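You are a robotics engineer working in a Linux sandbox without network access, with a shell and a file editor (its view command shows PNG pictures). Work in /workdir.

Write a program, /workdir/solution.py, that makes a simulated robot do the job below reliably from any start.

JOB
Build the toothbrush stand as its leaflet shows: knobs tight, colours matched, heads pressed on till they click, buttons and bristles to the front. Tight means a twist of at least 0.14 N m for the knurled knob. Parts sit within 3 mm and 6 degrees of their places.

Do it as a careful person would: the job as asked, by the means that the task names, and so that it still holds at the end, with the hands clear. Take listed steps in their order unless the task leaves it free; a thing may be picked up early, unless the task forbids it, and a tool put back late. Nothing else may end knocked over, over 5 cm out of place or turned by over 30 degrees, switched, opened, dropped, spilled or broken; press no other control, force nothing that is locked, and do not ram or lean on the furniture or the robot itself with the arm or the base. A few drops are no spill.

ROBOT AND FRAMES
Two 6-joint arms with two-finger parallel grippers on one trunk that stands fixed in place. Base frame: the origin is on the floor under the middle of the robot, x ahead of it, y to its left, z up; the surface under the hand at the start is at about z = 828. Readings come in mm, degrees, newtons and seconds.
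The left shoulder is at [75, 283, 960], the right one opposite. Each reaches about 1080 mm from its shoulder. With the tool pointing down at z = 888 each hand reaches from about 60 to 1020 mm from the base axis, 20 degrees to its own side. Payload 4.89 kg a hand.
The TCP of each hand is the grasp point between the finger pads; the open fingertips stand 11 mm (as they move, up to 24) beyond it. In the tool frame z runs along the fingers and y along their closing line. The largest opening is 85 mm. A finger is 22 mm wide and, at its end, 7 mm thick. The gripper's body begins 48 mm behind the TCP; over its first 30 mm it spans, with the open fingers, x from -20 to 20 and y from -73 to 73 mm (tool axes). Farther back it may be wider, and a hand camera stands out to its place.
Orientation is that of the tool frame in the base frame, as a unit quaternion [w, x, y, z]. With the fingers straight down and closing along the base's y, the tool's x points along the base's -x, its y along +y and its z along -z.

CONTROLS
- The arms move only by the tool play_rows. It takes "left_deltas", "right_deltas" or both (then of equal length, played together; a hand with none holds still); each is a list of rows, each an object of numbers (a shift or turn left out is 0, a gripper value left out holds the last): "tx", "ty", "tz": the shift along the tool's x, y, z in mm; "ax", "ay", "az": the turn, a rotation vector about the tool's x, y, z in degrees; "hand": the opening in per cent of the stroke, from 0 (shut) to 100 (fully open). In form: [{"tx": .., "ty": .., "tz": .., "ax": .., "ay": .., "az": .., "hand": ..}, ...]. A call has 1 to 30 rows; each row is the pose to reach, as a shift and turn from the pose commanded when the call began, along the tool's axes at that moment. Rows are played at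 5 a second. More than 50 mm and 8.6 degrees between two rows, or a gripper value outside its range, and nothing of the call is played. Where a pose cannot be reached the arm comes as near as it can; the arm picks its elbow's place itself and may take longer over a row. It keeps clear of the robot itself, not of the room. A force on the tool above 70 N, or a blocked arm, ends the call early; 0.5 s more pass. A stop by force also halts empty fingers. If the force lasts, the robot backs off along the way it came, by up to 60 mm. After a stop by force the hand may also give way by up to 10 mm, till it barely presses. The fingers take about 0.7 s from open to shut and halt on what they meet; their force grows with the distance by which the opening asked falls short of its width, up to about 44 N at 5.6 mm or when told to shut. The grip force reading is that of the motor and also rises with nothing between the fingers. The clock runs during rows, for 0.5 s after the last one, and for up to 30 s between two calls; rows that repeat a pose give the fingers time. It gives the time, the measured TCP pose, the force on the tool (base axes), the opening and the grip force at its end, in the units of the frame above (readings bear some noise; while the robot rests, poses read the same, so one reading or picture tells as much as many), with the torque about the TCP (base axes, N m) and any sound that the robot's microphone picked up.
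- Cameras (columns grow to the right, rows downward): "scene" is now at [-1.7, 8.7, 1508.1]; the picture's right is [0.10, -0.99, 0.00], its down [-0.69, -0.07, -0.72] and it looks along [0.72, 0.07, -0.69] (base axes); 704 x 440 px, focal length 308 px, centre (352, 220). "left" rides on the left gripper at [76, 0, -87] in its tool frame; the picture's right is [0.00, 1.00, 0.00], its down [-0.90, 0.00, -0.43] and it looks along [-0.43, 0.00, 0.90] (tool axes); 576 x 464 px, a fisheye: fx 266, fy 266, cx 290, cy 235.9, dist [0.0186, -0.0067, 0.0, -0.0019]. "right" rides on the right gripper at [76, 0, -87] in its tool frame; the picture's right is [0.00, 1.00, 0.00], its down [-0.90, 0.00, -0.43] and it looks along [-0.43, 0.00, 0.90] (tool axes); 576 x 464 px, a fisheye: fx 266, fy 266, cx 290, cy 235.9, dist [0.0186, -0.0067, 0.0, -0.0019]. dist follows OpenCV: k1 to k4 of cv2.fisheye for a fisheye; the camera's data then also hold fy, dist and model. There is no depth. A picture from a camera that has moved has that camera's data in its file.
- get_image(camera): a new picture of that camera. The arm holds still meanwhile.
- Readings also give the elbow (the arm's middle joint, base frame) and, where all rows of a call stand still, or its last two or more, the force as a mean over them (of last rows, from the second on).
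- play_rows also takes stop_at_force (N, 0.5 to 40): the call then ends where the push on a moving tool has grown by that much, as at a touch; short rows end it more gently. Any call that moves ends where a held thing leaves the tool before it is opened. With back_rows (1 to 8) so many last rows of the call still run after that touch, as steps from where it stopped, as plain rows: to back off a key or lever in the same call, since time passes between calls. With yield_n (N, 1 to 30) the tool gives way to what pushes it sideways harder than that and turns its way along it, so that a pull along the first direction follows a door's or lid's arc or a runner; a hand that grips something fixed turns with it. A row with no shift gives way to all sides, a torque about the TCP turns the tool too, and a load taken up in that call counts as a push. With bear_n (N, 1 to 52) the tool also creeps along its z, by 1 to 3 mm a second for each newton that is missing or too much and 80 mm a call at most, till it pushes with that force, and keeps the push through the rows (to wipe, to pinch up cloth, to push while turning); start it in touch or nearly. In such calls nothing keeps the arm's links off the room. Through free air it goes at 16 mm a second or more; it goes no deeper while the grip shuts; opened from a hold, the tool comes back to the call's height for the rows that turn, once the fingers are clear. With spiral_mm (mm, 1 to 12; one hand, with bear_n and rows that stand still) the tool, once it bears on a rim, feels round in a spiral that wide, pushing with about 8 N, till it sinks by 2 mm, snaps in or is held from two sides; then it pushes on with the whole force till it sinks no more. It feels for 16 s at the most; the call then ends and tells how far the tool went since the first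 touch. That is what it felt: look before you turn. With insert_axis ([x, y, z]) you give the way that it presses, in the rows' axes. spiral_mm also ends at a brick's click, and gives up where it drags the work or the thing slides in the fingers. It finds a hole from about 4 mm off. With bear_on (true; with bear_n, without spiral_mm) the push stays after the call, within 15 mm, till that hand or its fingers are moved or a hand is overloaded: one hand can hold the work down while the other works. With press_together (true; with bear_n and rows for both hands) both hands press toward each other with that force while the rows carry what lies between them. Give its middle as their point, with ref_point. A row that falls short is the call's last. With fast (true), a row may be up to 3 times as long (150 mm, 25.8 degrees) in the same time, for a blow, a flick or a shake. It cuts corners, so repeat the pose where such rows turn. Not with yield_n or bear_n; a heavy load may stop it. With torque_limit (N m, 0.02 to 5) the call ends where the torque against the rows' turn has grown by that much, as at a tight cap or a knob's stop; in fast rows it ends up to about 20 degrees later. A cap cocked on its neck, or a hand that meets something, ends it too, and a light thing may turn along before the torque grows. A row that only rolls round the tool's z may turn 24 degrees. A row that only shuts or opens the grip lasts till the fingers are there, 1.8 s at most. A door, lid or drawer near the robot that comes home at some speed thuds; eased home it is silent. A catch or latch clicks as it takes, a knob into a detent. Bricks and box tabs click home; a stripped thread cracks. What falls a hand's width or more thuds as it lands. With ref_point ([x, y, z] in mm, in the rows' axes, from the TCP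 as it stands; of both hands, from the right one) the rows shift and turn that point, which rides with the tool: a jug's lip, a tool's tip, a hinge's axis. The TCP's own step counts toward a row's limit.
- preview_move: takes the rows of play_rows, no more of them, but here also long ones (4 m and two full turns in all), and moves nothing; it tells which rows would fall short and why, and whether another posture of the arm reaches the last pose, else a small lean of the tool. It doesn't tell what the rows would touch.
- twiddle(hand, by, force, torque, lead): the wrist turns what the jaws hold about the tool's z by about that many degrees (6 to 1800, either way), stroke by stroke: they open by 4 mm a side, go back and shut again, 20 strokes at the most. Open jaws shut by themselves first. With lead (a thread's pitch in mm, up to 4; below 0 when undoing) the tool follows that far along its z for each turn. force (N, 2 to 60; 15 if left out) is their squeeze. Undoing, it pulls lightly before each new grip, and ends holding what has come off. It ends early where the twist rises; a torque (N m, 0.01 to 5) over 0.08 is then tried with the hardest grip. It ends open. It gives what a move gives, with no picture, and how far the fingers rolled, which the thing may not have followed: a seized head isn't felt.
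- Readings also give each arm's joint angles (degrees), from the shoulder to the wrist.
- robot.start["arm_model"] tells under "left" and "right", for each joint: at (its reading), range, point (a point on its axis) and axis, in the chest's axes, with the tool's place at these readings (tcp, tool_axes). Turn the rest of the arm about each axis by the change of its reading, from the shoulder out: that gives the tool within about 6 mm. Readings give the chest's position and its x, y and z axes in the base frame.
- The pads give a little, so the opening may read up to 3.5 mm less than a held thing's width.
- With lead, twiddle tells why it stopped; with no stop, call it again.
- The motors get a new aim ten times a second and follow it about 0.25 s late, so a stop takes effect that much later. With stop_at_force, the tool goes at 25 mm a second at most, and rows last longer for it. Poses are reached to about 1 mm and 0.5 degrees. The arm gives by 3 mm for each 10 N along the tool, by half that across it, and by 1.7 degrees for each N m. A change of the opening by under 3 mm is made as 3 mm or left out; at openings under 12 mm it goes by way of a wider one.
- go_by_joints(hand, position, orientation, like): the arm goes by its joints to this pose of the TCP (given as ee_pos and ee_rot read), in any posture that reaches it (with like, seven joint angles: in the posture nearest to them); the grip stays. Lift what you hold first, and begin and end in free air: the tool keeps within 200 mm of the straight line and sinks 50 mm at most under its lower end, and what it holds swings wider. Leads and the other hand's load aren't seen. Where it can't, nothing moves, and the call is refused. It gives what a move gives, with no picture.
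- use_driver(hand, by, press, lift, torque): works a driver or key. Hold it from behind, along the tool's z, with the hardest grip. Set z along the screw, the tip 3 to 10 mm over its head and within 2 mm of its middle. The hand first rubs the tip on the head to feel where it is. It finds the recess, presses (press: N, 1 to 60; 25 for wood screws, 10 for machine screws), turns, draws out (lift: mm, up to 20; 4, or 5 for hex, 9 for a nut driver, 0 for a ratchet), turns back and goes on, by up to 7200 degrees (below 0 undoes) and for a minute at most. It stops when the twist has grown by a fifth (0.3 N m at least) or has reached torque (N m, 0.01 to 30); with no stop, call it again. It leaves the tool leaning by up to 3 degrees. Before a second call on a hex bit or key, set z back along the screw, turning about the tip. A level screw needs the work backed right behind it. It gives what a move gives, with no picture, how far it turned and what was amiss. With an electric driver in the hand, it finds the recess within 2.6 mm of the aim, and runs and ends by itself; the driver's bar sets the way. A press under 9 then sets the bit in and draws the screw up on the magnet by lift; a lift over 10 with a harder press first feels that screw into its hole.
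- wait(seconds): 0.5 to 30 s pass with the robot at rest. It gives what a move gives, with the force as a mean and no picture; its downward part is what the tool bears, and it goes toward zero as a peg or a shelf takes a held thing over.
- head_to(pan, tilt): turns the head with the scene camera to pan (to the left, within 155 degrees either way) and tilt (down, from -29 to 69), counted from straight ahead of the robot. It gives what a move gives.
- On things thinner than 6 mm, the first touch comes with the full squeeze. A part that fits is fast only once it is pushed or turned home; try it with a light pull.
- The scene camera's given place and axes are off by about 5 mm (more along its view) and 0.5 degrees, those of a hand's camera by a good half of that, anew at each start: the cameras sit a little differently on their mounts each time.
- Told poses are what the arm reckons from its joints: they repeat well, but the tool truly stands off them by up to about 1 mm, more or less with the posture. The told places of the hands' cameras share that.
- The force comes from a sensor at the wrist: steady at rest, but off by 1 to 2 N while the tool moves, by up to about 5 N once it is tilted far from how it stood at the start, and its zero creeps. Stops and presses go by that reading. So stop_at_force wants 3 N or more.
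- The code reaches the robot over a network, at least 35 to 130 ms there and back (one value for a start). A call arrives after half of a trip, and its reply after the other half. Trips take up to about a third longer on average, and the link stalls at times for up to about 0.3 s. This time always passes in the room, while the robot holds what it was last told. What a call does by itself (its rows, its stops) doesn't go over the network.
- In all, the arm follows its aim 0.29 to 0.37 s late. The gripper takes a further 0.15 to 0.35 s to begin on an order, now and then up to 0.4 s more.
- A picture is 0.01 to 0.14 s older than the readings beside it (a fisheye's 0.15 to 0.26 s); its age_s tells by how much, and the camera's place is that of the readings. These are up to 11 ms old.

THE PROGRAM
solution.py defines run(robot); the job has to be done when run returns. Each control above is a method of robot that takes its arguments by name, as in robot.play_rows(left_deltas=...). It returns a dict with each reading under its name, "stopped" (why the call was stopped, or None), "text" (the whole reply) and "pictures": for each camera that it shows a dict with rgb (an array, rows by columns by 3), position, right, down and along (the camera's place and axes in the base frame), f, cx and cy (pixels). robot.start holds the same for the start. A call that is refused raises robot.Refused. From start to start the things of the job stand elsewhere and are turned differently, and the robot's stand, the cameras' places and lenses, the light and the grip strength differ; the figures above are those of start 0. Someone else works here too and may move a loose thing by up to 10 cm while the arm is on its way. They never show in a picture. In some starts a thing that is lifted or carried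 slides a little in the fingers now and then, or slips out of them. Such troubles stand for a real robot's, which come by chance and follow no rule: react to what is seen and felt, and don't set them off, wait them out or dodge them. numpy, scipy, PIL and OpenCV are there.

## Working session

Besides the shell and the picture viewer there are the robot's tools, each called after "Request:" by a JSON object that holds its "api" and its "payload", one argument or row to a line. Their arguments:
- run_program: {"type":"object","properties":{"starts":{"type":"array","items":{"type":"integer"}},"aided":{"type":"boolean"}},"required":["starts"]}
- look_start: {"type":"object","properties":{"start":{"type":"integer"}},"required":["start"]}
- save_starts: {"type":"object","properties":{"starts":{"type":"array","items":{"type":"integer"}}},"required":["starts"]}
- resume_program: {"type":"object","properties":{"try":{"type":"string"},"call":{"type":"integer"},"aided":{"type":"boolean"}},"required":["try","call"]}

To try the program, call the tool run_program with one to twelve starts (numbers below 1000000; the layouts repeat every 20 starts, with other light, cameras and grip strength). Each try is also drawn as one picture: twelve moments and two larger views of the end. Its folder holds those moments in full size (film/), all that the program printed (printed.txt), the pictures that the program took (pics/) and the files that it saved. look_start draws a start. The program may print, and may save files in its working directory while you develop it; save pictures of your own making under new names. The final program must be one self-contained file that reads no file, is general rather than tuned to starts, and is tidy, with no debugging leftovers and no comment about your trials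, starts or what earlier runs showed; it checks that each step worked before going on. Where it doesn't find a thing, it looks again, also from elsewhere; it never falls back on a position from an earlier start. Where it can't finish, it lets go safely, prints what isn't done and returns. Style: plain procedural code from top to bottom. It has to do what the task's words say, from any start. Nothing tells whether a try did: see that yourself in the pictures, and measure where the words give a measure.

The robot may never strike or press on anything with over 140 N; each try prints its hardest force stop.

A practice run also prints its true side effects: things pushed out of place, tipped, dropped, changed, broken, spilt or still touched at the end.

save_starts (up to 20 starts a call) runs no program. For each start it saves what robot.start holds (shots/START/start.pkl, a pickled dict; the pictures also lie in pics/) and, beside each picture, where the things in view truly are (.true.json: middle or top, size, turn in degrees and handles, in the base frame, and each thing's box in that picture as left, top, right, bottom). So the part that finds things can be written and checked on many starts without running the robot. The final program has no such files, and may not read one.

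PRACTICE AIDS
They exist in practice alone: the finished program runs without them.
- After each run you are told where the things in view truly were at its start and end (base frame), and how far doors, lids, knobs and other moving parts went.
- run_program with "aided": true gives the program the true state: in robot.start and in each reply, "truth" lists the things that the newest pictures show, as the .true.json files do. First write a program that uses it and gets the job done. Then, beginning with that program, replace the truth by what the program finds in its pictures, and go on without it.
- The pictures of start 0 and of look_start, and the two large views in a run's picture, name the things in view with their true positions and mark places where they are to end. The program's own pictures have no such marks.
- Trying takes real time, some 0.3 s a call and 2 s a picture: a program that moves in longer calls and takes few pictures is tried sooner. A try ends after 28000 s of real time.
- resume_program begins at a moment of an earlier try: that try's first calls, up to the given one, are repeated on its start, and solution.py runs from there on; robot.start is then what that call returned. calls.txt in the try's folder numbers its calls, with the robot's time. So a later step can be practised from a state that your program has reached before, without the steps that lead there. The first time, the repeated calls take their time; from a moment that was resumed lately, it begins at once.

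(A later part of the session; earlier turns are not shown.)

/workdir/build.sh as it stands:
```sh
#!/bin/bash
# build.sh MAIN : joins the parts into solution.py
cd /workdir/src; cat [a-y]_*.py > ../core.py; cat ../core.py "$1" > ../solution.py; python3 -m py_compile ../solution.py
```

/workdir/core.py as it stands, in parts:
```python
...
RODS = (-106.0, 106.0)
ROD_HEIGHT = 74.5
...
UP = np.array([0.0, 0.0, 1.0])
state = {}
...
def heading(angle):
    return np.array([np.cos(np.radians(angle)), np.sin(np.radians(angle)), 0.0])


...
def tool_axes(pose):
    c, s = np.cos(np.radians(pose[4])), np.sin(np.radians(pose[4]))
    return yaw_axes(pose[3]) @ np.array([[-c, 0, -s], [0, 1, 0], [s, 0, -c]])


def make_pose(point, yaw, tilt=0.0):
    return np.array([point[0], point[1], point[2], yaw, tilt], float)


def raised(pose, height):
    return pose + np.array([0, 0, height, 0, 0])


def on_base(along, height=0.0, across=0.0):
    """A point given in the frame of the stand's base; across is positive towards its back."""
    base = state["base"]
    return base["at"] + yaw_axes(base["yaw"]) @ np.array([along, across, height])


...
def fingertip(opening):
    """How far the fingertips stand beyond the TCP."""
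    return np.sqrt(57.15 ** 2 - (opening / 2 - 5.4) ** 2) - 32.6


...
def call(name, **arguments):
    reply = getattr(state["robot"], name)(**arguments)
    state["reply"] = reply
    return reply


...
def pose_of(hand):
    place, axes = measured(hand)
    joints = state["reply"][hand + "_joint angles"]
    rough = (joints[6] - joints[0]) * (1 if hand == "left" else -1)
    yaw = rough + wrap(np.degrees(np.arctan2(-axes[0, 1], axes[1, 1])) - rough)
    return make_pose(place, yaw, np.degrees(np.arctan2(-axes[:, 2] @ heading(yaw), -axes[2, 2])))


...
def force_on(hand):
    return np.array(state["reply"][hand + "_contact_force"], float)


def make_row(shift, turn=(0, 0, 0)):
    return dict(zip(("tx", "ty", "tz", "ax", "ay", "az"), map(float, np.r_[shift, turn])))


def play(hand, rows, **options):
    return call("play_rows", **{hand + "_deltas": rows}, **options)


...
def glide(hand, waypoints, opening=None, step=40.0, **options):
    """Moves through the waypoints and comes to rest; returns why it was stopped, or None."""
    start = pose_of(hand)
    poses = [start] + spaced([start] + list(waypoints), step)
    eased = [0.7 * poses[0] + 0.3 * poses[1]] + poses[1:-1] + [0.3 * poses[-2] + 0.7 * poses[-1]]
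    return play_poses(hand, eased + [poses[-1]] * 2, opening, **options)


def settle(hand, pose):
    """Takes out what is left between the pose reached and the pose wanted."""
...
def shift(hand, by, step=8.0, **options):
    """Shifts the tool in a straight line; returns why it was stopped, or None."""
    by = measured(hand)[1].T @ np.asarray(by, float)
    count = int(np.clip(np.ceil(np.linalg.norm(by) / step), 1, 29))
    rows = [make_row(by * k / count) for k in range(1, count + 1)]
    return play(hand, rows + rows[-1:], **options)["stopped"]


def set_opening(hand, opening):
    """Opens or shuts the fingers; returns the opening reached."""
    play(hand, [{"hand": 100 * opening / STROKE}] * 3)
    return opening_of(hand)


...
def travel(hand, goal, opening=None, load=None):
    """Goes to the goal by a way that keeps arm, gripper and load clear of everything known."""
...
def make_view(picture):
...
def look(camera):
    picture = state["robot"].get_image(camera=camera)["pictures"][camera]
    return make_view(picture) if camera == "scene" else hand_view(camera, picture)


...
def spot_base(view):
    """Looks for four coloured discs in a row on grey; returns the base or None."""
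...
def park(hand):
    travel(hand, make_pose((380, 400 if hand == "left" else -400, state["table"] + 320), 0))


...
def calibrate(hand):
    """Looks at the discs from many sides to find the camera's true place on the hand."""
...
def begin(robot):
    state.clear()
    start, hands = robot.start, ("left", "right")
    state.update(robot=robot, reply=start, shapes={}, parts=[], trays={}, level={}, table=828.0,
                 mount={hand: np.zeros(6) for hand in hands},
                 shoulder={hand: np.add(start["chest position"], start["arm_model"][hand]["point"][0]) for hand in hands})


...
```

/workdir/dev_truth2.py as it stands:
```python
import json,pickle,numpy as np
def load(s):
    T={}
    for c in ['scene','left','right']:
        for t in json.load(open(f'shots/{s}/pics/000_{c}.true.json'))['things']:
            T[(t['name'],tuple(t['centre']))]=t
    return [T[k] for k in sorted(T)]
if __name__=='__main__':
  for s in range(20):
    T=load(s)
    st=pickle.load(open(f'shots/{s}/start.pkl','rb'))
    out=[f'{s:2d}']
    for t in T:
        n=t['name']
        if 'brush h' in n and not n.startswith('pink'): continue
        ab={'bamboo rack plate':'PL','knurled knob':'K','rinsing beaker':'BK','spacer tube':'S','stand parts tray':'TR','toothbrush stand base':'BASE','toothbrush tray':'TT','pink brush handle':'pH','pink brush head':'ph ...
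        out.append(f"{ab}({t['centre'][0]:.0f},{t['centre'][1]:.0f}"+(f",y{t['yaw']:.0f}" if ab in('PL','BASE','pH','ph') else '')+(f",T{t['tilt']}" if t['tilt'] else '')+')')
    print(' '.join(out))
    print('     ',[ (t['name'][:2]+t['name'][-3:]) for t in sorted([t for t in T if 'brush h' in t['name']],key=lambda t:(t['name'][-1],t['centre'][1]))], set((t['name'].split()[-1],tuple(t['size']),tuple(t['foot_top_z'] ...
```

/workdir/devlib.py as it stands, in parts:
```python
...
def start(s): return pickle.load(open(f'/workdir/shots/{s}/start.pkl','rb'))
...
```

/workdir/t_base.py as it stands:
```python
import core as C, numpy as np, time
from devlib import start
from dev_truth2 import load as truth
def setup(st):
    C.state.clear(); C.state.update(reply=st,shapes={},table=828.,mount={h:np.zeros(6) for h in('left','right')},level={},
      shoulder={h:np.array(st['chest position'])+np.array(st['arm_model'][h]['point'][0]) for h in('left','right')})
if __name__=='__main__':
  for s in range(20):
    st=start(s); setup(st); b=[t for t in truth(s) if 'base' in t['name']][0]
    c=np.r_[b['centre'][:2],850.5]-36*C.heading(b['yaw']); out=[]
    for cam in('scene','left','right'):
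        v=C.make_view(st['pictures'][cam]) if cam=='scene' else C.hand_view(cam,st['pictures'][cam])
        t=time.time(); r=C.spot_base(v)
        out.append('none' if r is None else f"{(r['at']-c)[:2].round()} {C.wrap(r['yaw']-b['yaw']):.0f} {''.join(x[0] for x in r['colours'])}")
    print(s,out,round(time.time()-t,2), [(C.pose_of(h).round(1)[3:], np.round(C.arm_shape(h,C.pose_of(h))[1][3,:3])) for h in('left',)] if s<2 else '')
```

```bash
cd /workdir; python3 - <<'E'
from dev_truth2 import load
for t in load(0): print(t)
E
python3 dev_truth2.py | grep -v '^    '; ls runs; ls runs/007_start8
```

```text
{'name': 'bamboo rack plate', 'centre': [743.0, 390.0, 850.0], 'size': [240.0, 48.0, 8.0], 'yaw': -94.0, 'tilt': 0, 'foot_top_z': [846.0, 854.0], 'box': [474, 255, 543, 284]}
{'name': 'blue brush handle', 'centre': [699.0, -291.0, 907.0], 'size': [26.0, 26.0, 150.0], 'yaw': -88.0, 'tilt': 0, 'foot_top_z': [832.0, 982.0], 'box': [179, 252, 214, 294]}
{'name': 'blue brush head', 'centre': [599.0, -234.0, 866.0], 'size': [14.0, 17.0, 68.0], 'yaw': -88.0, 'tilt': 0, 'foot_top_z': [832.0, 900.0], 'box': [221, 198, 238, 218]}
{'name': 'green brush handle', 'centre': [702.0, -353.0, 907.0], 'size': [26.0, 26.0, 150.0], 'yaw': -88.0, 'tilt': 0, 'foot_top_z': [832.0, 982.0], 'box': [140, 252, 183, 307]}
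{'name': 'green brush head', 'centre': [597.0, -172.0, 866.0], 'size': [14.0, 17.0, 68.0], 'yaw': -88.0, 'tilt': 0, 'foot_top_z': [832.0, 900.0], 'box': [263, 196, 275, 217]}
{'name': 'knurled knob', 'centre': [625.0, 428.0, 841.0], 'size': [22.0, 22.0, 18.0], 'yaw': -94.0, 'tilt': 0, 'foot_top_z': [832.0, 850.0], 'box': [530, 215, 539, 225]}
{'name': 'knurled knob', 'centre': [680.0, 424.0, 841.0], 'size': [22.0, 22.0, 18.0], 'yaw': -94.0, 'tilt': 0, 'foot_top_z': [832.0, 850.0]}
{'name': 'orange brush handle', 'centre': [696.0, -229.0, 907.0], 'size': [26.0, 26.0, 150.0], 'yaw': -88.0, 'tilt': 0, 'foot_top_z': [832.0, 982.0], 'box': [219, 251, 246, 307]}
{'name': 'orange brush head', 'centre': [602.0, -296.0, 866.0], 'size': [14.0, 17.0, 68.0], 'yaw': -88.0, 'tilt': 0, 'foot_top_z': [832.0, 900.0], 'box': [182, 200, 204, 220]}
{'name': 'pink brush handle', 'centre': [694.0, -168.0, 907.0], 'size': [26.0, 26.0, 150.0], 'yaw': -88.0, 'tilt': 0, 'foot_top_z': [832.0, 982.0], 'box': [262, 250, 281, 306]}
{'name': 'pink brush head', 'centre': [605.0, -357.0, 866.0], 'size': [14.0, 17.0, 68.0], 'yaw': -88.0, 'tilt': 0, 'foot_top_z': [832.0, 900.0], 'box': [147, 202, 172, 223]}
{'name': 'rinsing beaker', 'centre': [632.0, 307.0, 874.0], 'size': [56.0, 56.0, 85.0], 'yaw': 148.0, 'tilt': 0, 'foot_top_z': [832.0, 917.0], 'box': [490, 209, 534, 254]}
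{'name': 'spacer tube', 'centre': [627.0, 396.0, 859.0], 'size': [15.0, 15.0, 55.0], 'yaw': 177.0, 'tilt': 0, 'foot_top_z': [832.0, 887.0], 'box': [523, 218, 542, 234]}
{'name': 'spacer tube', 'centre': [650.0, 508.0, 859.0], 'size': [15.0, 15.0, 55.0], 'yaw': -160.0, 'tilt': 0, 'foot_top_z': [832.0, 887.0], 'box': [545, 228, 563, 244]}
{'name': 'stand parts tray', 'centre': [678.0, 394.0, 837.0], 'size': [260.0, 200.0, 18.0], 'yaw': -94.0, 'tilt': 0, 'foot_top_z': [828.0, 846.0], 'box': [467, 190, 558, 286]}
{'name': 'toothbrush stand base', 'centre': [659.0, 78.0, 876.0], 'size': [324.0, 90.0, 97.0], 'yaw': -86.0, 'tilt': 0, 'foot_top_z': [828.0, 925.0], 'box': [321, 203, 496, 264]}
 0 PL(743,390,y-94) K(625,428) K(680,424) pH(694,-168,y-88) ph(605,-357,y-88) BK(632,307) S(627,396) S(650,508) TR(678,394) BASE(659,78,y-86)
 1 PL(789,356,y-87) K(674,394) K(722,382) pH(756,-222,y-91) ph(657,-406,y-91) BK(684,265) S(699,336) S(712,416) TR(724,352) BASE(698,24,y-98)
 2 PL(835,358,y-88) K(714,383) K(769,385) pH(813,-212,y-92) ph(711,-395,y-92) BK(713,313) S(696,456) S(777,463) BASE(778,24,y-88) TT(761,-304)
 3 PL(682,411,y-86) K(560,432) K(615,436) pH(677,-152,y-94) ph(567,-330,y-94) BK(610,336) S(527,470) S(581,507) BASE(663,84,y-100) TT(620,-241)
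 4 PL(873,252,y-92) K(760,266) K(806,270) pH(868,-309,y-88) ph(776,-498,y-88) BK(781,157) S(723,373) S(784,355) TR(808,254) BASE(840,-65,y-97)
 5 PL(813,408,y-87) K(692,431) K(739,429) pH(814,-147,y-90) ph(717,-333,y-90) BK(694,362) S(689,491) S(758,470) TR(748,404) BASE(764,83,y80)
 6 PL(779,350,y-90) K(659,380) K(714,380) pH(778,-219,y-92) ph(675,-402,y-92) BK(646,272) S(626,415) S(644,333) TR(714,350) BASE(717,39,y61)
 7 PL(728,347,y-93) K(619,391) K(669,399) pH(724,-200,y-89) ph(630,-387,y-89) BK(600,257) S(612,459) S(655,314) TR(663,350) BASE(654,28,y-95)
 8 PL(730,320,y-85) K(608,340) K(663,345) pH(716,-259,y-96) ph(599,-433,y-96) BK(633,233) S(586,298) S(593,428) BASE(658,-12,y-87) TT(656,-346)
 9 PL(779,350,y-90) K(659,380) K(714,380) pH(740,-206,y-89) ph(648,-394,y-89) BK(666,314) S(626,422) S(674,419) TR(714,350) BASE(678,32,y-91)
10 PL(775,403,y-90) K(655,432) K(710,433) pH(773,-167,y-95) ph(661,-345,y-95) BK(679,312) S(624,465) S(716,520) TR(710,403) BASE(697,88,y-90)
11 PL(826,289,y-94) K(709,328) K(764,324) pH(812,-275,y-90) ph(714,-460,y-90) BK(726,232) S(680,395) S(730,406) BASE(775,-31,y-92) TT(761,-368)
12 PL(685,343,y-94) K(568,382) K(623,378) pH(671,-205,y-90) ph(574,-390,y-90) BK(555,261) S(599,324) S(625,285) BASE(643,29,y-84) TT(621,-298)
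13 PL(795,460,y-90) K(675,490) K(730,490) pH(756,-117,y-94) ph(648,-297,y-94) BK(690,365) S(632,546) S(647,439) BASE(738,121,y-86) TT(700,-207)
14 PL(743,356,y-92) K(606,390) K(679,388) pH(714,-197,y-90) ph(617,-383,y-90) BK(646,294) S(588,278) S(621,439) BASE(667,31,y-101) TT(664,-290)
15 PL(717,344,y-94) K(599,383) K(654,379) pH(714,-197,y-90) ph(617,-383,y-90) BK(646,277) S(569,345) S(586,459) BASE(679,28,y-87) TT(664,-290)
16 PL(744,352,y-92) K(625,386) K(680,384) pH(714,-197,y-90) ph(617,-383,y-90) BK(647,291) S(658,464) S(691,348) BASE(741,22,y-87) TT(664,-290)
17 PL(731,346,y-99) K(600,412) K(674,404) pH(709,-209,y-84) ph(631,-403,y-84) BK(594,311) S(626,454) S(668,351) TR(666,356) BASE(656,17,y128)
18 PL(730,296,y-95) K(613,336) K(668,332) pH(717,-252,y-93) ph(609,-432,y-93) BK(617,245) S(639,404) S(681,366) TR(665,302) BASE(729,-23,y100)
19 PL(784,415,y-86) K(662,436) K(717,440) pH(768,-156,y-93) ph(661,-337,y-93) BK(714,376) S(646,400) S(653,287) BASE(756,86,y-89) TT(713,-246)
002_start1
003_start2
004_start0
005_start12
005_start17
005_start18
005_start2
005_start4
005_start8
006_start4
007_start12
007_start17
007_start18
007_start8
calls.txt
data.pkl
film
film.png
pics
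printed.txt
solution.py
```

View /workdir/start0/pics/000_scene.png

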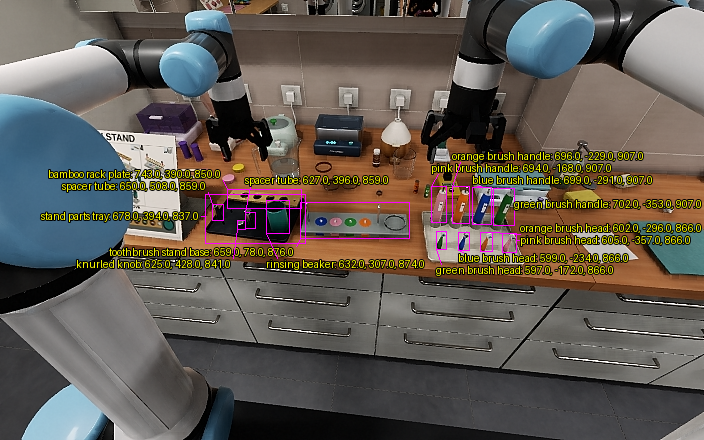

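```bash
cd /workdir; cat > src/z_phys.py <<'E'

import pickle
KEPT={}
def keep(name,view):
    view=dict(view); view['rgb']=(view['rgb']*255).round().astype(np.uint8); view['free']=view['free'].astype(np.uint8)
    view['truth']=call('wait',seconds=.5)['truth']; view['reply']={k:v for k,v in state['reply'].items() if k not in('pictures','truth')}
    KEPT[name]=view
    pickle.dump(dict(views=KEPT,truth=state['T'],base=state['base'],mount=state['mount'],level=state['level']),open('data.pkl','wb'))
    return view['truth']
def rep(tag,hand):
    r=state['reply']; print(f"{tag}: t={r['time']:.1f} pose={pose_of(hand).round(1).tolist()} F={force_on(hand).round(1).tolist()} M={np.round(r[hand+'_ft_torque'],2).tolist()} op={r[hand+'_opening']} g={r[hand+'_gripper_force']} stop={r['stopped']}")
    extra=[l for l in r['text'].split('\n') if not any(l.startswith(p) for p in('time','left_','right_','chest','head','truth'))]
    if extra: print('    ',extra)
def near(T,n,p):
    c=[t for t in T if n in t['name']]
    return min(c,key=lambda t:np.linalg.norm(np.array(t['centre'])[:2]-p[:2])) if c else None
def brief(t): return None if t is None else (t['centre'],t['yaw'],t['tilt'])
def pick(hand,name,foot,h,yaw,open_,up=110,tag=''):
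    pose=make_pose(foot+UP*h,yaw)
    travel(hand,raised(pose,up),open_); T=keep(tag+'pre',look(hand)); t=near(T,name,foot)
    if t: pose[:2]=t['centre'][:2]
    glide(hand,[raised(pose,40),pose],step=20); rep('down',hand)
    settle(hand,pose); rep('settled',hand)
    set_opening(hand,0); rep('shut',hand); keep(tag+'shut',look(hand))
    glide(hand,[raised(pose,up)],step=20); rep('up',hand)
    T=keep(tag+'held',look(hand)); print('   held',brief(near(T,name,pose)))
    return pose
def run(robot):
    begin(robot); KEPT.clear()
    T=state['T']=robot.start['truth']
    get=lambda n:[t for t in T if n in t['name']]
    foot=lambda t:np.r_[t['centre'][:2],t['foot_top_z'][0]]
    state['base']=spot_base(make_view(robot.start['pictures']['scene']))
    plate=np.array(get('plate')[0]['centre']); py=get('plate')[0]['yaw']
    tray=plate-65*heading(py+90)
    for t in get('handle'): state['parts'].append(dict(kind='handle',at=foot(t),yaw=t['yaw']))
    for t in get('beaker'): state['parts'].append(dict(kind='beaker',at=foot(t),yaw=t['yaw']))
    state['leaflet']=dict(at=np.r_[tray[:2]+[-105,160],828],yaw=-90)
    park('right')
    print(calibrate('left'),state['mount']['left'].round(2),state['base'])
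    h='left'
    for k,t in enumerate(get('spacer')):
        pick(h,'spacer',foot(t),47,90 if k else 0,35,tag='S%d'%k)
        goal=make_pose(on_base(RODS[k],ROD_HEIGHT+47),0)
        travel(h,raised(goal,15)); settle(h,raised(goal,4)); rep('over',h); T2=keep('S%dover'%k,look(h)); print(brief(near(T2,'spacer',goal)))
        shift(h,-UP*20,4,stop_at_force=5); rep('try',h)
        if state['reply']['stopped']:
            play(h,[make_row((0,0,0))]*3,bear_n=10,spiral_mm=4); rep('spiral',h)
        shift(h,(0,0,on_base(0,47-3)[2]-pose_of(h)[2]),5,stop_at_force=8); rep('home',h)
        set_opening(h,35); rep('open',h); glide(h,[raised(pose_of(h),80)]); T2=keep('S%ddone'%k,look(h)); print(brief(near(T2,'spacer',goal)))
    pick(h,'plate',foot(get('plate')[0]),fingertip(48)+1,py+90+90,66,tag='P')
    goal=make_pose(on_base(0,ROD_HEIGHT+fingertip(48)+1),state['base']['yaw']+180)
    travel(h,raised(goal,25)); settle(h,raised(goal,4)); rep('over',h); T2=keep('Pover',look(h)); print(brief(near(T2,'plate',goal)))
    shift(h,-UP*28,4,stop_at_force=5); rep('try',h); T2=keep('Ptry',look(h)); print(brief(near(T2,'plate',goal)))
E
python3 - <<'E'
import core as C, numpy as np
print(C.tool_axes(np.array([0,0,0,0,0.])), C.fingertip(48),C.fingertip(15),C.fingertip(85))
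E
```

```text
[[-1.000000e+00  6.123234e-17  0.000000e+00]
 [ 0.000000e+00  1.000000e+00  0.000000e+00]
 [ 0.000000e+00  0.000000e+00 -1.000000e+00]] 21.438527922214902 24.5114042902116 10.870823548674572
```

```bash
cd /workdir; ./build.sh z_phys.py
```

```text
(no output)
```

Request:
{"api": "run_program", "payload": {
  "starts": [0],
  "aided": true
}}

```text
start 0: the program ran to its end; ended at 141 s after 95 calls; force stops 0; side effects: tb rack is still touched; picture: runs/008_start0/film.png
truly, at the start (base frame, mm): toothbrush stand base middle [659.0, 78.0, 876.0], turned -86.0 degrees; spacer tube middle [650.0, 508.0, 859.0], turned -160.0 degrees; spacer tube middle [627.0, 396.0, 859.0], turned 177.0 degrees; bamboo rack plate middle [743.0, 390.0, 850.0], turned -94.0 degrees; rinsing beaker middle [632.0, 307.0, 874.0], turned 148.0 degrees; blue brush handle middle [699.0, -291.0, 907.0], turned -88.0 degrees; pink brush handle middle [694.0, -168.0, 907.0], turned -88.0 degrees; green brush handle middle [702.0, -353.0, 907.0], turned -88.0 degrees; orange brush handle middle [696.0, -229.0, 907.0], turned -88.0 degrees; knurled knob middle [625.0, 428.0, 841.0], turned -94.0 degrees; knurled knob middle [680.0, 424.0, 841.0], turned -94.0 degrees; blue brush head middle [599.0, -234.0, 866.0], turned -88.0 degrees; pink brush head middle [605.0, -357.0, 866.0], turned -88.0 degrees; green brush head middle [597.0, -172.0, 866.0], turned -88.0 degrees; orange brush head middle [602.0, -296.0, 866.0], turned -88.0 degrees; stand parts tray middle [678.0, 394.0, 837.0], turned -94.0 degrees
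truly, at the end (base frame, mm): toothbrush stand base middle [659.0, 78.0, 876.0], turned -86.0 degrees; spacer tube middle [650.0, 220.0, 877.0], turned -161.0 degrees; spacer tube middle [663.0, 9.0, 877.0], turned 90.0 degrees; bamboo rack plate middle [657.0, 115.0, 920.0], turned -85.0 degrees; rinsing beaker middle [632.0, 307.0, 874.0], turned 148.0 degrees; blue brush handle middle [699.0, -291.0, 907.0], turned -88.0 degrees; pink brush handle middle [694.0, -168.0, 907.0], turned -88.0 degrees; green brush handle middle [702.0, -353.0, 907.0], turned -88.0 degrees; orange brush handle middle [696.0, -229.0, 907.0], turned -88.0 degrees; knurled knob middle [625.0, 428.0, 841.0], turned -94.0 degrees; knurled knob middle [680.0, 424.0, 841.0], turned -94.0 degrees; blue brush head middle [599.0, -234.0, 866.0], turned -88.0 degrees; pink brush head middle [605.0, -357.0, 866.0], turned -88.0 degrees; green brush head middle [597.0, -172.0, 866.0], turned -88.0 degrees; orange brush head middle [602.0, -296.0, 866.0], turned -88.0 degrees; reading glasses middle [860.0, 150.0, 849.0], turned -78.0 degrees
["left joints allow a turn about the tool's z of: [250.0, -90.0]"]
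   held ([626.0, 395.0, 969.0], 180.0, 0)
over: t=97.8 pose=[663.7, 9.5, 975.5, 0.3, 0.0] F=[0.2, -0.3, -0.6] M=[0.03, 0.03, 0.0] op=14.8 g=43.9 stop=None
     ["left joints allow a turn about the tool's z of: [200.0, -150.0]"]
([663.0, 9.0, 956.0], 90.0, 0)
try: t=100.8 pose=[663.8, 9.2, 956.1, 0.3, -0.1] F=[-0.1, -0.1, -0.6] M=[-0.04, -0.06, 0.0] op=14.8 g=43.9 stop=None
     ["left joints allow a turn about the tool's z of: [200.0, -150.0]"]
home: t=104.3 pose=[664.0, 8.8, 897.2, 0.3, -0.1] F=[-0.1, -2.1, 5.7] M=[0.02, 0.14, 0.01] op=14.8 g=44.2 stop=None
     ["left joints allow a turn about the tool's z of: [200.0, -150.0]"]
open: t=106.4 pose=[664.1, 8.8, 897.2, 0.3, 0.0] F=[0.6, 0.3, -0.4] M=[-0.06, 0.09, 0.0] op=34.8 g=0.1 stop=None
     ["left joints allow a turn about the tool's z of: [200.0, -150.0]"]
([663.0, 9.0, 877.0], 90.0, 0)
down: t=116.9 pose=[742.5, 389.0, 868.7, 86.2, 0.3] F=[-0.4, 0.3, 0.0] M=[-0.05, -0.04, 0.0] op=65.5 g=0.1 stop=None
     ["left joints allow a turn about the tool's z of: [250.0, -90.0]"]
settled: t=122.0 pose=[743.2, 390.3, 868.2, 85.8, 0.1] F=[-0.8, -0.1, -0.3] M=[0.01, -0.1, -0.01] op=65.5 g=0.1 stop=None
     ["left joints allow a turn about the tool's z of: [250.0, -90.0]"]
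shut: t=124.0 pose=[743.1, 390.2, 868.2, 85.8, 0.1] F=[-0.8, -0.2, -0.5] M=[0.03, -0.13, 0.0] op=48.0 g=43.2 stop=None
     ["left joints allow a turn about the tool's z of: [250.0, -90.0]"]
up: t=127.7 pose=[742.9, 389.9, 978.6, 85.8, 0.2] F=[-0.4, 0.3, -0.6] M=[-0.04, -0.05, -0.01] op=48.0 g=44.0 stop=None
     ["left joints allow a turn about the tool's z of: [250.0, -90.0]"]
   held ([743.0, 390.0, 960.0], -94.0, 1)
over: t=137.1 pose=[657.3, 115.2, 951.5, 94.5, 0.2] F=[-0.1, 0.4, -0.9] M=[-0.07, -0.02, -0.01] op=48.0 g=43.4 stop=None
     ["left joints allow a turn about the tool's z of: [280.0, -60.0]"]
([657.0, 115.0, 933.0], -85.0, 0)
try: t=140.1 pose=[657.5, 115.0, 937.4, 94.5, 0.7] F=[0.3, -0.4, -0.3] M=[-0.01, 0.03, 0.01] op=48.0 g=43.7 stop=stopped in row 6 (left hand): the force on the tool changed by as much as was asked; the commanded pose now lies on the row's line, as far along as the tool got
     ["left joints allow a turn about the tool's z of: [280.0, -60.0]", "stopped in row 6 (left hand): the force on the tool changed by as much as was asked; the commanded pose now lies on the row's line, as far along as the tool got"]
([657.0, 115.0, 920.0], -85.0, 5)
```

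```bash
cd /workdir; grep -v "joints allow a turn about the tool's z of: [^\"]*\"\]$" runs/008_start0/printed.txt | cut -c1-220 | head -30; cat runs/008_start0/calls.txt | cut -c1-150 | sed -n 20,60p
```

```text
True [-0.16  1.51  1.5  -0.05 -0.04 -0.12] {'at': array([656.97282296, 114.61994927, 850.34135961]), 'yaw': np.float64(-86.0713645188638), 'colours': ['blue', 'pink', 'green', 'orange']}
down: t=37.7 pose=[650.5, 507.4, 878.5, 0.3, 0.1] F=[-0.2, 0.2, 0.3] M=[-0.02, -0.03, 0.01] op=35.2 g=0.0 stop=None
settled: t=42.9 pose=[649.7, 508.3, 878.6, -0.1, 0.1] F=[0.2, 0.1, -0.3] M=[-0.03, 0.02, 0.0] op=35.2 g=0.1 stop=None
shut: t=44.6 pose=[649.7, 508.3, 878.6, -0.1, 0.1] F=[0.2, 0.4, -0.2] M=[-0.06, 0.04, -0.01] op=16.0 g=43.1 stop=None
up: t=48.2 pose=[649.5, 507.7, 988.9, -0.1, 0.1] F=[-0.2, 0.6, -0.7] M=[-0.07, -0.02, -0.02] op=16.0 g=44.2 stop=None
   held ([650.0, 507.0, 970.0], -161.0, 0)
over: t=57.5 pose=[649.3, 220.2, 976.1, -0.0, 0.2] F=[-0.4, -0.3, -0.7] M=[0.04, -0.05, -0.01] op=16.0 g=43.7 stop=None
([650.0, 220.0, 957.0], -161.0, 0)
try: t=60.7 pose=[649.4, 219.9, 956.5, -0.0, 0.2] F=[-0.3, -0.2, -0.3] M=[-0.01, -0.03, -0.01] op=16.0 g=44.2 stop=None
home: t=64.2 pose=[649.6, 220.0, 896.5, -0.1, 0.1] F=[-1.4, -0.2, 4.2] M=[0.06, 0.05, 0.0] op=16.0 g=43.8 stop=None
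open: t=66.5 pose=[649.7, 220.0, 896.6, -0.0, 0.1] F=[0.1, -0.6, -0.7] M=[0.09, 0.01, 0.01] op=34.8 g=0.0 stop=None
([650.0, 220.0, 877.0], -161.0, 0)
down: t=77.0 pose=[627.3, 396.0, 879.0, 90.2, 0.0] F=[-0.4, 0.4, -0.8] M=[-0.06, -0.05, 0.01] op=34.8 g=0.0 stop=None
settled: t=82.1 pose=[626.4, 396.1, 879.1, 90.2, 0.0] F=[-0.3, 0.3, -0.3] M=[-0.05, -0.04, 0.0] op=34.8 g=0.2 stop=None
shut: t=83.8 pose=[627.4, 395.9, 879.3, 90.2, 0.0] F=[-0.1, 0.5, -0.7] M=[-0.08, -0.02, 0.0] op=14.8 g=43.9 stop=None
up: t=87.5 pose=[626.5, 395.9, 988.8, 90.2, -0.0] F=[0.3, -0.2, -1.3] M=[0.02, 0.05, -0.02] op=14.8 g=43.6 stop=None
   held ([626.0, 395.0, 969.0], 180.0, 0)
over: t=97.8 pose=[663.7, 9.5, 975.5, 0.3, 0.0] F=[0.2, -0.3, -0.6] M=[0.03, 0.03, 0.0] op=14.8 g=43.9 stop=None
([663.0, 9.0, 956.0], 90.0, 0)
try: t=100.8 pose=[663.8, 9.2, 956.1, 0.3, -0.1] F=[-0.1, -0.1, -0.6] M=[-0.04, -0.06, 0.0] op=14.8 g=43.9 stop=None
home: t=104.3 pose=[664.0, 8.8, 897.2, 0.3, -0.1] F=[-0.1, -2.1, 5.7] M=[0.02, 0.14, 0.01] op=14.8 g=44.2 stop=None
open: t=106.4 pose=[664.1, 8.8, 897.2, 0.3, 0.0] F=[0.6, 0.3, -0.4] M=[-0.06, 0.09, 0.0] op=34.8 g=0.1 stop=None
([663.0, 9.0, 877.0], 90.0, 0)
down: t=116.9 pose=[742.5, 389.0, 868.7, 86.2, 0.3] F=[-0.4, 0.3, 0.0] M=[-0.05, -0.04, 0.0] op=65.5 g=0.1 stop=None
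settled: t=122.0 pose=[743.2, 390.3, 868.2, 85.8, 0.1] F=[-0.8, -0.1, -0.3] M=[0.01, -0.1, -0.01] op=65.5 g=0.1 stop=None
shut: t=124.0 pose=[743.1, 390.2, 868.2, 85.8, 0.1] F=[-0.8, -0.2, -0.5] M=[0.03, -0.13, 0.0] op=48.0 g=43.2 stop=None
up: t=127.7 pose=[742.9, 389.9, 978.6, 85.8, 0.2] F=[-0.4, 0.3, -0.6] M=[-0.04, -0.05, -0.01] op=48.0 g=44.0 stop=None
   held ([743.0, 390.0, 960.0], -94.0, 1)
over: t=137.1 pose=[657.3, 115.2, 951.5, 94.5, 0.2] F=[-0.1, 0.4, -0.9] M=[-0.07, -0.02, -0.01] op=48.0 g=43.4 stop=None
([657.0, 115.0, 933.0], -85.0, 0)
20 35.2 s wait
21 37.7 s play_rows
22 39.0 s play_rows
23 40.3 s play_rows
24 41.6 s play_rows
25 42.9 s play_rows
26 44.6 s play_rows
27 44.7 s get_image
28 45.8 s wait
29 48.2 s play_rows
30 48.3 s get_image
31 49.4 s wait
32 52.3 s play_rows
33 53.6 s play_rows
34 54.9 s play_rows
35 56.2 s play_rows
36 57.5 s play_rows
37 57.6 s get_image
38 58.6 s wait
39 60.7 s play_rows
40 64.2 s play_rows
41 66.5 s play_rows
42 68.2 s play_rows
43 68.3 s get_image
44 69.4 s wait
45 73.3 s play_rows
46 73.4 s get_image
47 74.5 s wait
48 77.0 s play_rows
49 78.3 s play_rows
50 79.5 s play_rows
51 80.8 s play_rows
52 82.1 s play_rows
53 83.8 s play_rows
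54 83.9 s get_image
55 85.0 s wait
56 87.5 s play_rows
57 87.5 s get_image
58 88.6 s wait
59 92.6 s play_rows
60 93.9 s play_rows
```

View /workdir/runs/008_start0/film.png

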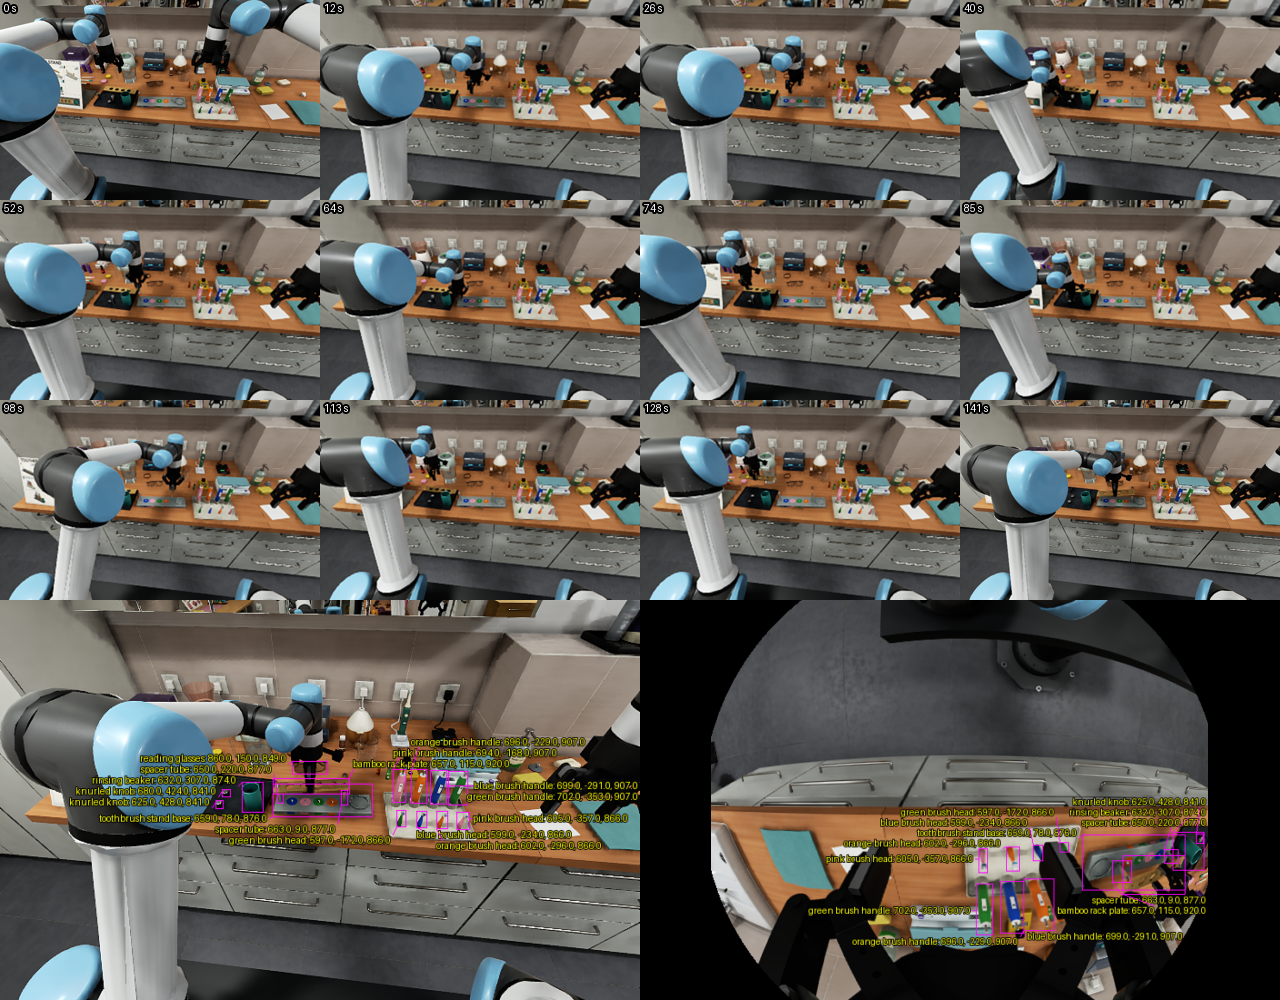

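```bash
cd /workdir; ls -la --time-style=full-iso runs/008_start0 runs/008_start0/pics | awk '{print $7,$9}' | head -70; nproc; uptime; ls -la --time-style=full-iso runs/007_start*/printed.txt
```

```text
 
 
11:00:01.918906639 .
10:47:08.718941362 ..
00:00:00.000000000 calls.txt
10:58:50.934909826 data.pkl
11:00:01.906906639 film
00:00:00.000000000 film.png
10:58:46.358090455 pics
10:58:50.934909826 printed.txt
10:47:08.724981438 solution.py
 
 
 
10:58:46.358090455 .
11:00:01.918906639 ..
00:00:00.000000000 000_left.json
00:00:00.000000000 000_left.png
00:00:00.000000000 000_right.json
00:00:00.000000000 000_right.png
00:00:00.000000000 000_scene.json
00:00:00.000000000 000_scene.png
00:00:00.000000000 004_left.json
00:00:00.000000000 004_left.png
00:00:00.000000000 006_left.json
00:00:00.000000000 006_left.png
00:00:00.000000000 009_left.json
00:00:00.000000000 009_left.png
00:00:00.000000000 011_left.json
00:00:00.000000000 011_left.png
00:00:00.000000000 014_left.json
00:00:00.000000000 014_left.png
00:00:00.000000000 016_left.json
00:00:00.000000000 016_left.png
00:00:00.000000000 019_left.json
00:00:00.000000000 019_left.png
00:00:00.000000000 021_left.json
00:00:00.000000000 021_left.png
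00:00:00.000000000 024_left.json
00:00:00.000000000 024_left.png
00:00:00.000000000 033_left.json
00:00:00.000000000 033_left.png
00:00:00.000000000 037_left.json
00:00:00.000000000 037_left.png
00:00:00.000000000 046_left.json
00:00:00.000000000 046_left.png
00:00:00.000000000 053_left.json
00:00:00.000000000 053_left.png
00:00:00.000000000 057_left.json
00:00:00.000000000 057_left.png
00:00:00.000000000 067_left.json
00:00:00.000000000 067_left.png
00:00:00.000000000 071_left.json
00:00:00.000000000 071_left.png
00:00:00.000000000 080_left.json
00:00:00.000000000 080_left.png
00:00:00.000000000 087_left.json
00:00:00.000000000 087_left.png
00:00:00.000000000 091_left.json
00:00:00.000000000 091_left.png
00:00:00.000000000 100_left.json
00:00:00.000000000 100_left.png
00:00:00.000000000 104_left.json
00:00:00.000000000 104_left.png
00:00:00.000000000 112_left.json
00:00:00.000000000 112_left.png
00:00:00.000000000 115_left.json
00:00:00.000000000 115_left.png
2
 11:00:22 up  1:18,  0 users,  load average: 0.02, 0.03, 0.00
-rw-r--r-- 1 agent agent 375 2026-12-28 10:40:03.134960475 +0000 runs/007_start12/printed.txt
-rw-r--r-- 1 agent agent 370 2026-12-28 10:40:23.182959574 +0000 runs/007_start17/printed.txt
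-rw-r--r-- 1 agent agent 376 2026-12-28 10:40:12.838960039 +0000 runs/007_start18/printed.txt
-rw-r--r-- 1 agent agent 376 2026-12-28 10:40:18.414959788 +0000 runs/007_start8/printed.txt
```

```bash
cd /workdir; for d in runs/*; do echo $d $(stat -c %y $d/solution.py | cut -c12-19) $(stat -c %y $d/printed.txt | cut -c12-19) $(stat -c %y $d/film | cut -c12-19) calls=$(wc -l < $d/calls.txt) pics=$(ls $d/pics/*.png | wc -l) $(tail -1 $d/calls.txt); done; stat -c '%z %n' runs/008_start0/pics/*.png | cut -c12-19,36-
```

```text
runs/002_start1 calls= pics=3
runs/003_start2 09:56:42 09:59:07 09:59:19 calls=40 pics=21 40 42.3 s get_image
runs/004_start0 10:04:08 10:09:59 10:10:41 calls=109 pics=41 109 130.6 s get_image
runs/005_start12 10:18:45 10:19:13 10:19:31 calls=3 pics=4 3 5.9 s get_image
runs/005_start17 10:18:45 10:19:14 10:19:31 calls=3 pics=4 3 6.0 s get_image
runs/005_start18 10:18:45 10:19:12 10:19:30 calls=3 pics=4 3 5.8 s get_image
runs/005_start2 10:18:45 10:19:15 10:19:32 calls=3 pics=4 3 6.1 s get_image
runs/005_start4 10:20:09 10:20:32 10:20:48 calls=3 pics=4 3 5.7 s get_image
runs/005_start8 10:20:07 10:20:32 10:20:49 calls=3 pics=4 3 6.1 s get_image
runs/006_start4 10:22:17 10:29:26 10:30:40 calls=64 pics=32 64 110.9 s get_image
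runs/007_start12 10:33:32 10:40:03 10:41:11 calls=64 pics=32 64 107.4 s get_image
runs/007_start17 10:33:33 10:40:23 10:41:27 calls=64 pics=32 64 114.2 s get_image
runs/007_start18 10:33:33 10:40:12 10:41:16 calls=64 pics=32 64 112.2 s get_image
runs/007_start8 10:33:32 10:40:18 10:41:21 calls=64 pics=32 64 114.8 s get_image
runs/008_start0 10:47:08 10:58:50 11:00:01 calls=95 pics=26 95 141.2 s wait
10:47:09 runs/008_start0/pics/000_left.png
10:47:09 runs/008_start0/pics/000_right.png
10:47:09 runs/008_start0/pics/000_scene.png
10:47:37 runs/008_start0/pics/004_left.png
10:47:49 runs/008_start0/pics/006_left.png
10:48:06 runs/008_start0/pics/009_left.png
10:48:19 runs/008_start0/pics/011_left.png
10:48:39 runs/008_start0/pics/014_left.png
10:48:53 runs/008_start0/pics/016_left.png
10:49:07 runs/008_start0/pics/019_left.png
10:49:23 runs/008_start0/pics/021_left.png
10:49:41 runs/008_start0/pics/024_left.png
10:50:27 runs/008_start0/pics/033_left.png
10:50:51 runs/008_start0/pics/037_left.png
10:51:43 runs/008_start0/pics/046_left.png
10:52:45 runs/008_start0/pics/053_left.png
10:53:07 runs/008_start0/pics/057_left.png
10:53:58 runs/008_start0/pics/067_left.png
10:54:23 runs/008_start0/pics/071_left.png
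10:55:22 runs/008_start0/pics/080_left.png
10:56:21 runs/008_start0/pics/087_left.png
10:56:42 runs/008_start0/pics/091_left.png
10:57:25 runs/008_start0/pics/100_left.png
10:57:51 runs/008_start0/pics/104_left.png
10:58:33 runs/008_start0/pics/112_left.png
10:58:46 runs/008_start0/pics/115_left.pngstat: cannot statx 'runs/002_start1/solution.py': No such file or directory
stat: cannot statx 'runs/002_start1/printed.txt': No such file or directory
stat: cannot statx 'runs/002_start1/film': No such file or directory
bash: runs/002_start1/calls.txt: No such file or directory
tail: cannot open 'runs/002_start1/calls.txt' for reading: No such file or directory
```

```bash
cd /workdir; cat > t_k.py <<'E'
import core as C, numpy as np, pickle, cv2, sys
from t_base import setup
from devlib import start
def data(d):
    D=pickle.load(open(f'runs/{d}/data.pkl','rb')); s=int(d.split('start')[1]); setup(start(s%20))
    C.state.update(base=D['base'],mount=D['mount'],level=D['level'],parts=[],trays={})
    for v in D['views'].values(): v['rgb']=v['rgb'].astype(np.float32)/255; v['free']=v['free'].astype(np.float32)
    D['get']=lambda n,D=D:[t for t in D['truth'] if n in t['name']]
    return D
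def show(rgb,g=0.7): return (255*np.clip(rgb,0,1)**g).astype(np.uint8)[:,:,::-1].copy()
def sheet(D,names,cols=3,out='v/a.png',crop=None,scale=1):
    ims=[]
    for n in names:
        im=show(D['views'][n]['rgb'])
        if crop: im=im[crop[1]:crop[3],crop[0]:crop[2]]
        im=cv2.resize(im,None,fx=scale,fy=scale,interpolation=cv2.INTER_CUBIC); cv2.putText(im,n,(5,15),0,.5,(0,255,255),1); ims.append(im)
    while len(ims)%cols: ims.append(ims[0]*0)
    cv2.imwrite(out,np.vstack([np.hstack(ims[i:i+cols]) for i in range(0,len(ims),cols)]))
if __name__=='__main__':
    D=data(sys.argv[1]); print(list(D['views'])); sheet(D,sys.argv[2:])
E
python3 t_k.py 008_start0 S0pre S0held S0over Pheld Pover Ptry
```

```text
['S0pre', 'S0shut', 'S0held', 'S0over', 'S0done', 'S1pre', 'S1shut', 'S1held', 'S1over', 'S1done', 'Ppre', 'Pshut', 'Pheld', 'Pover', 'Ptry']
```

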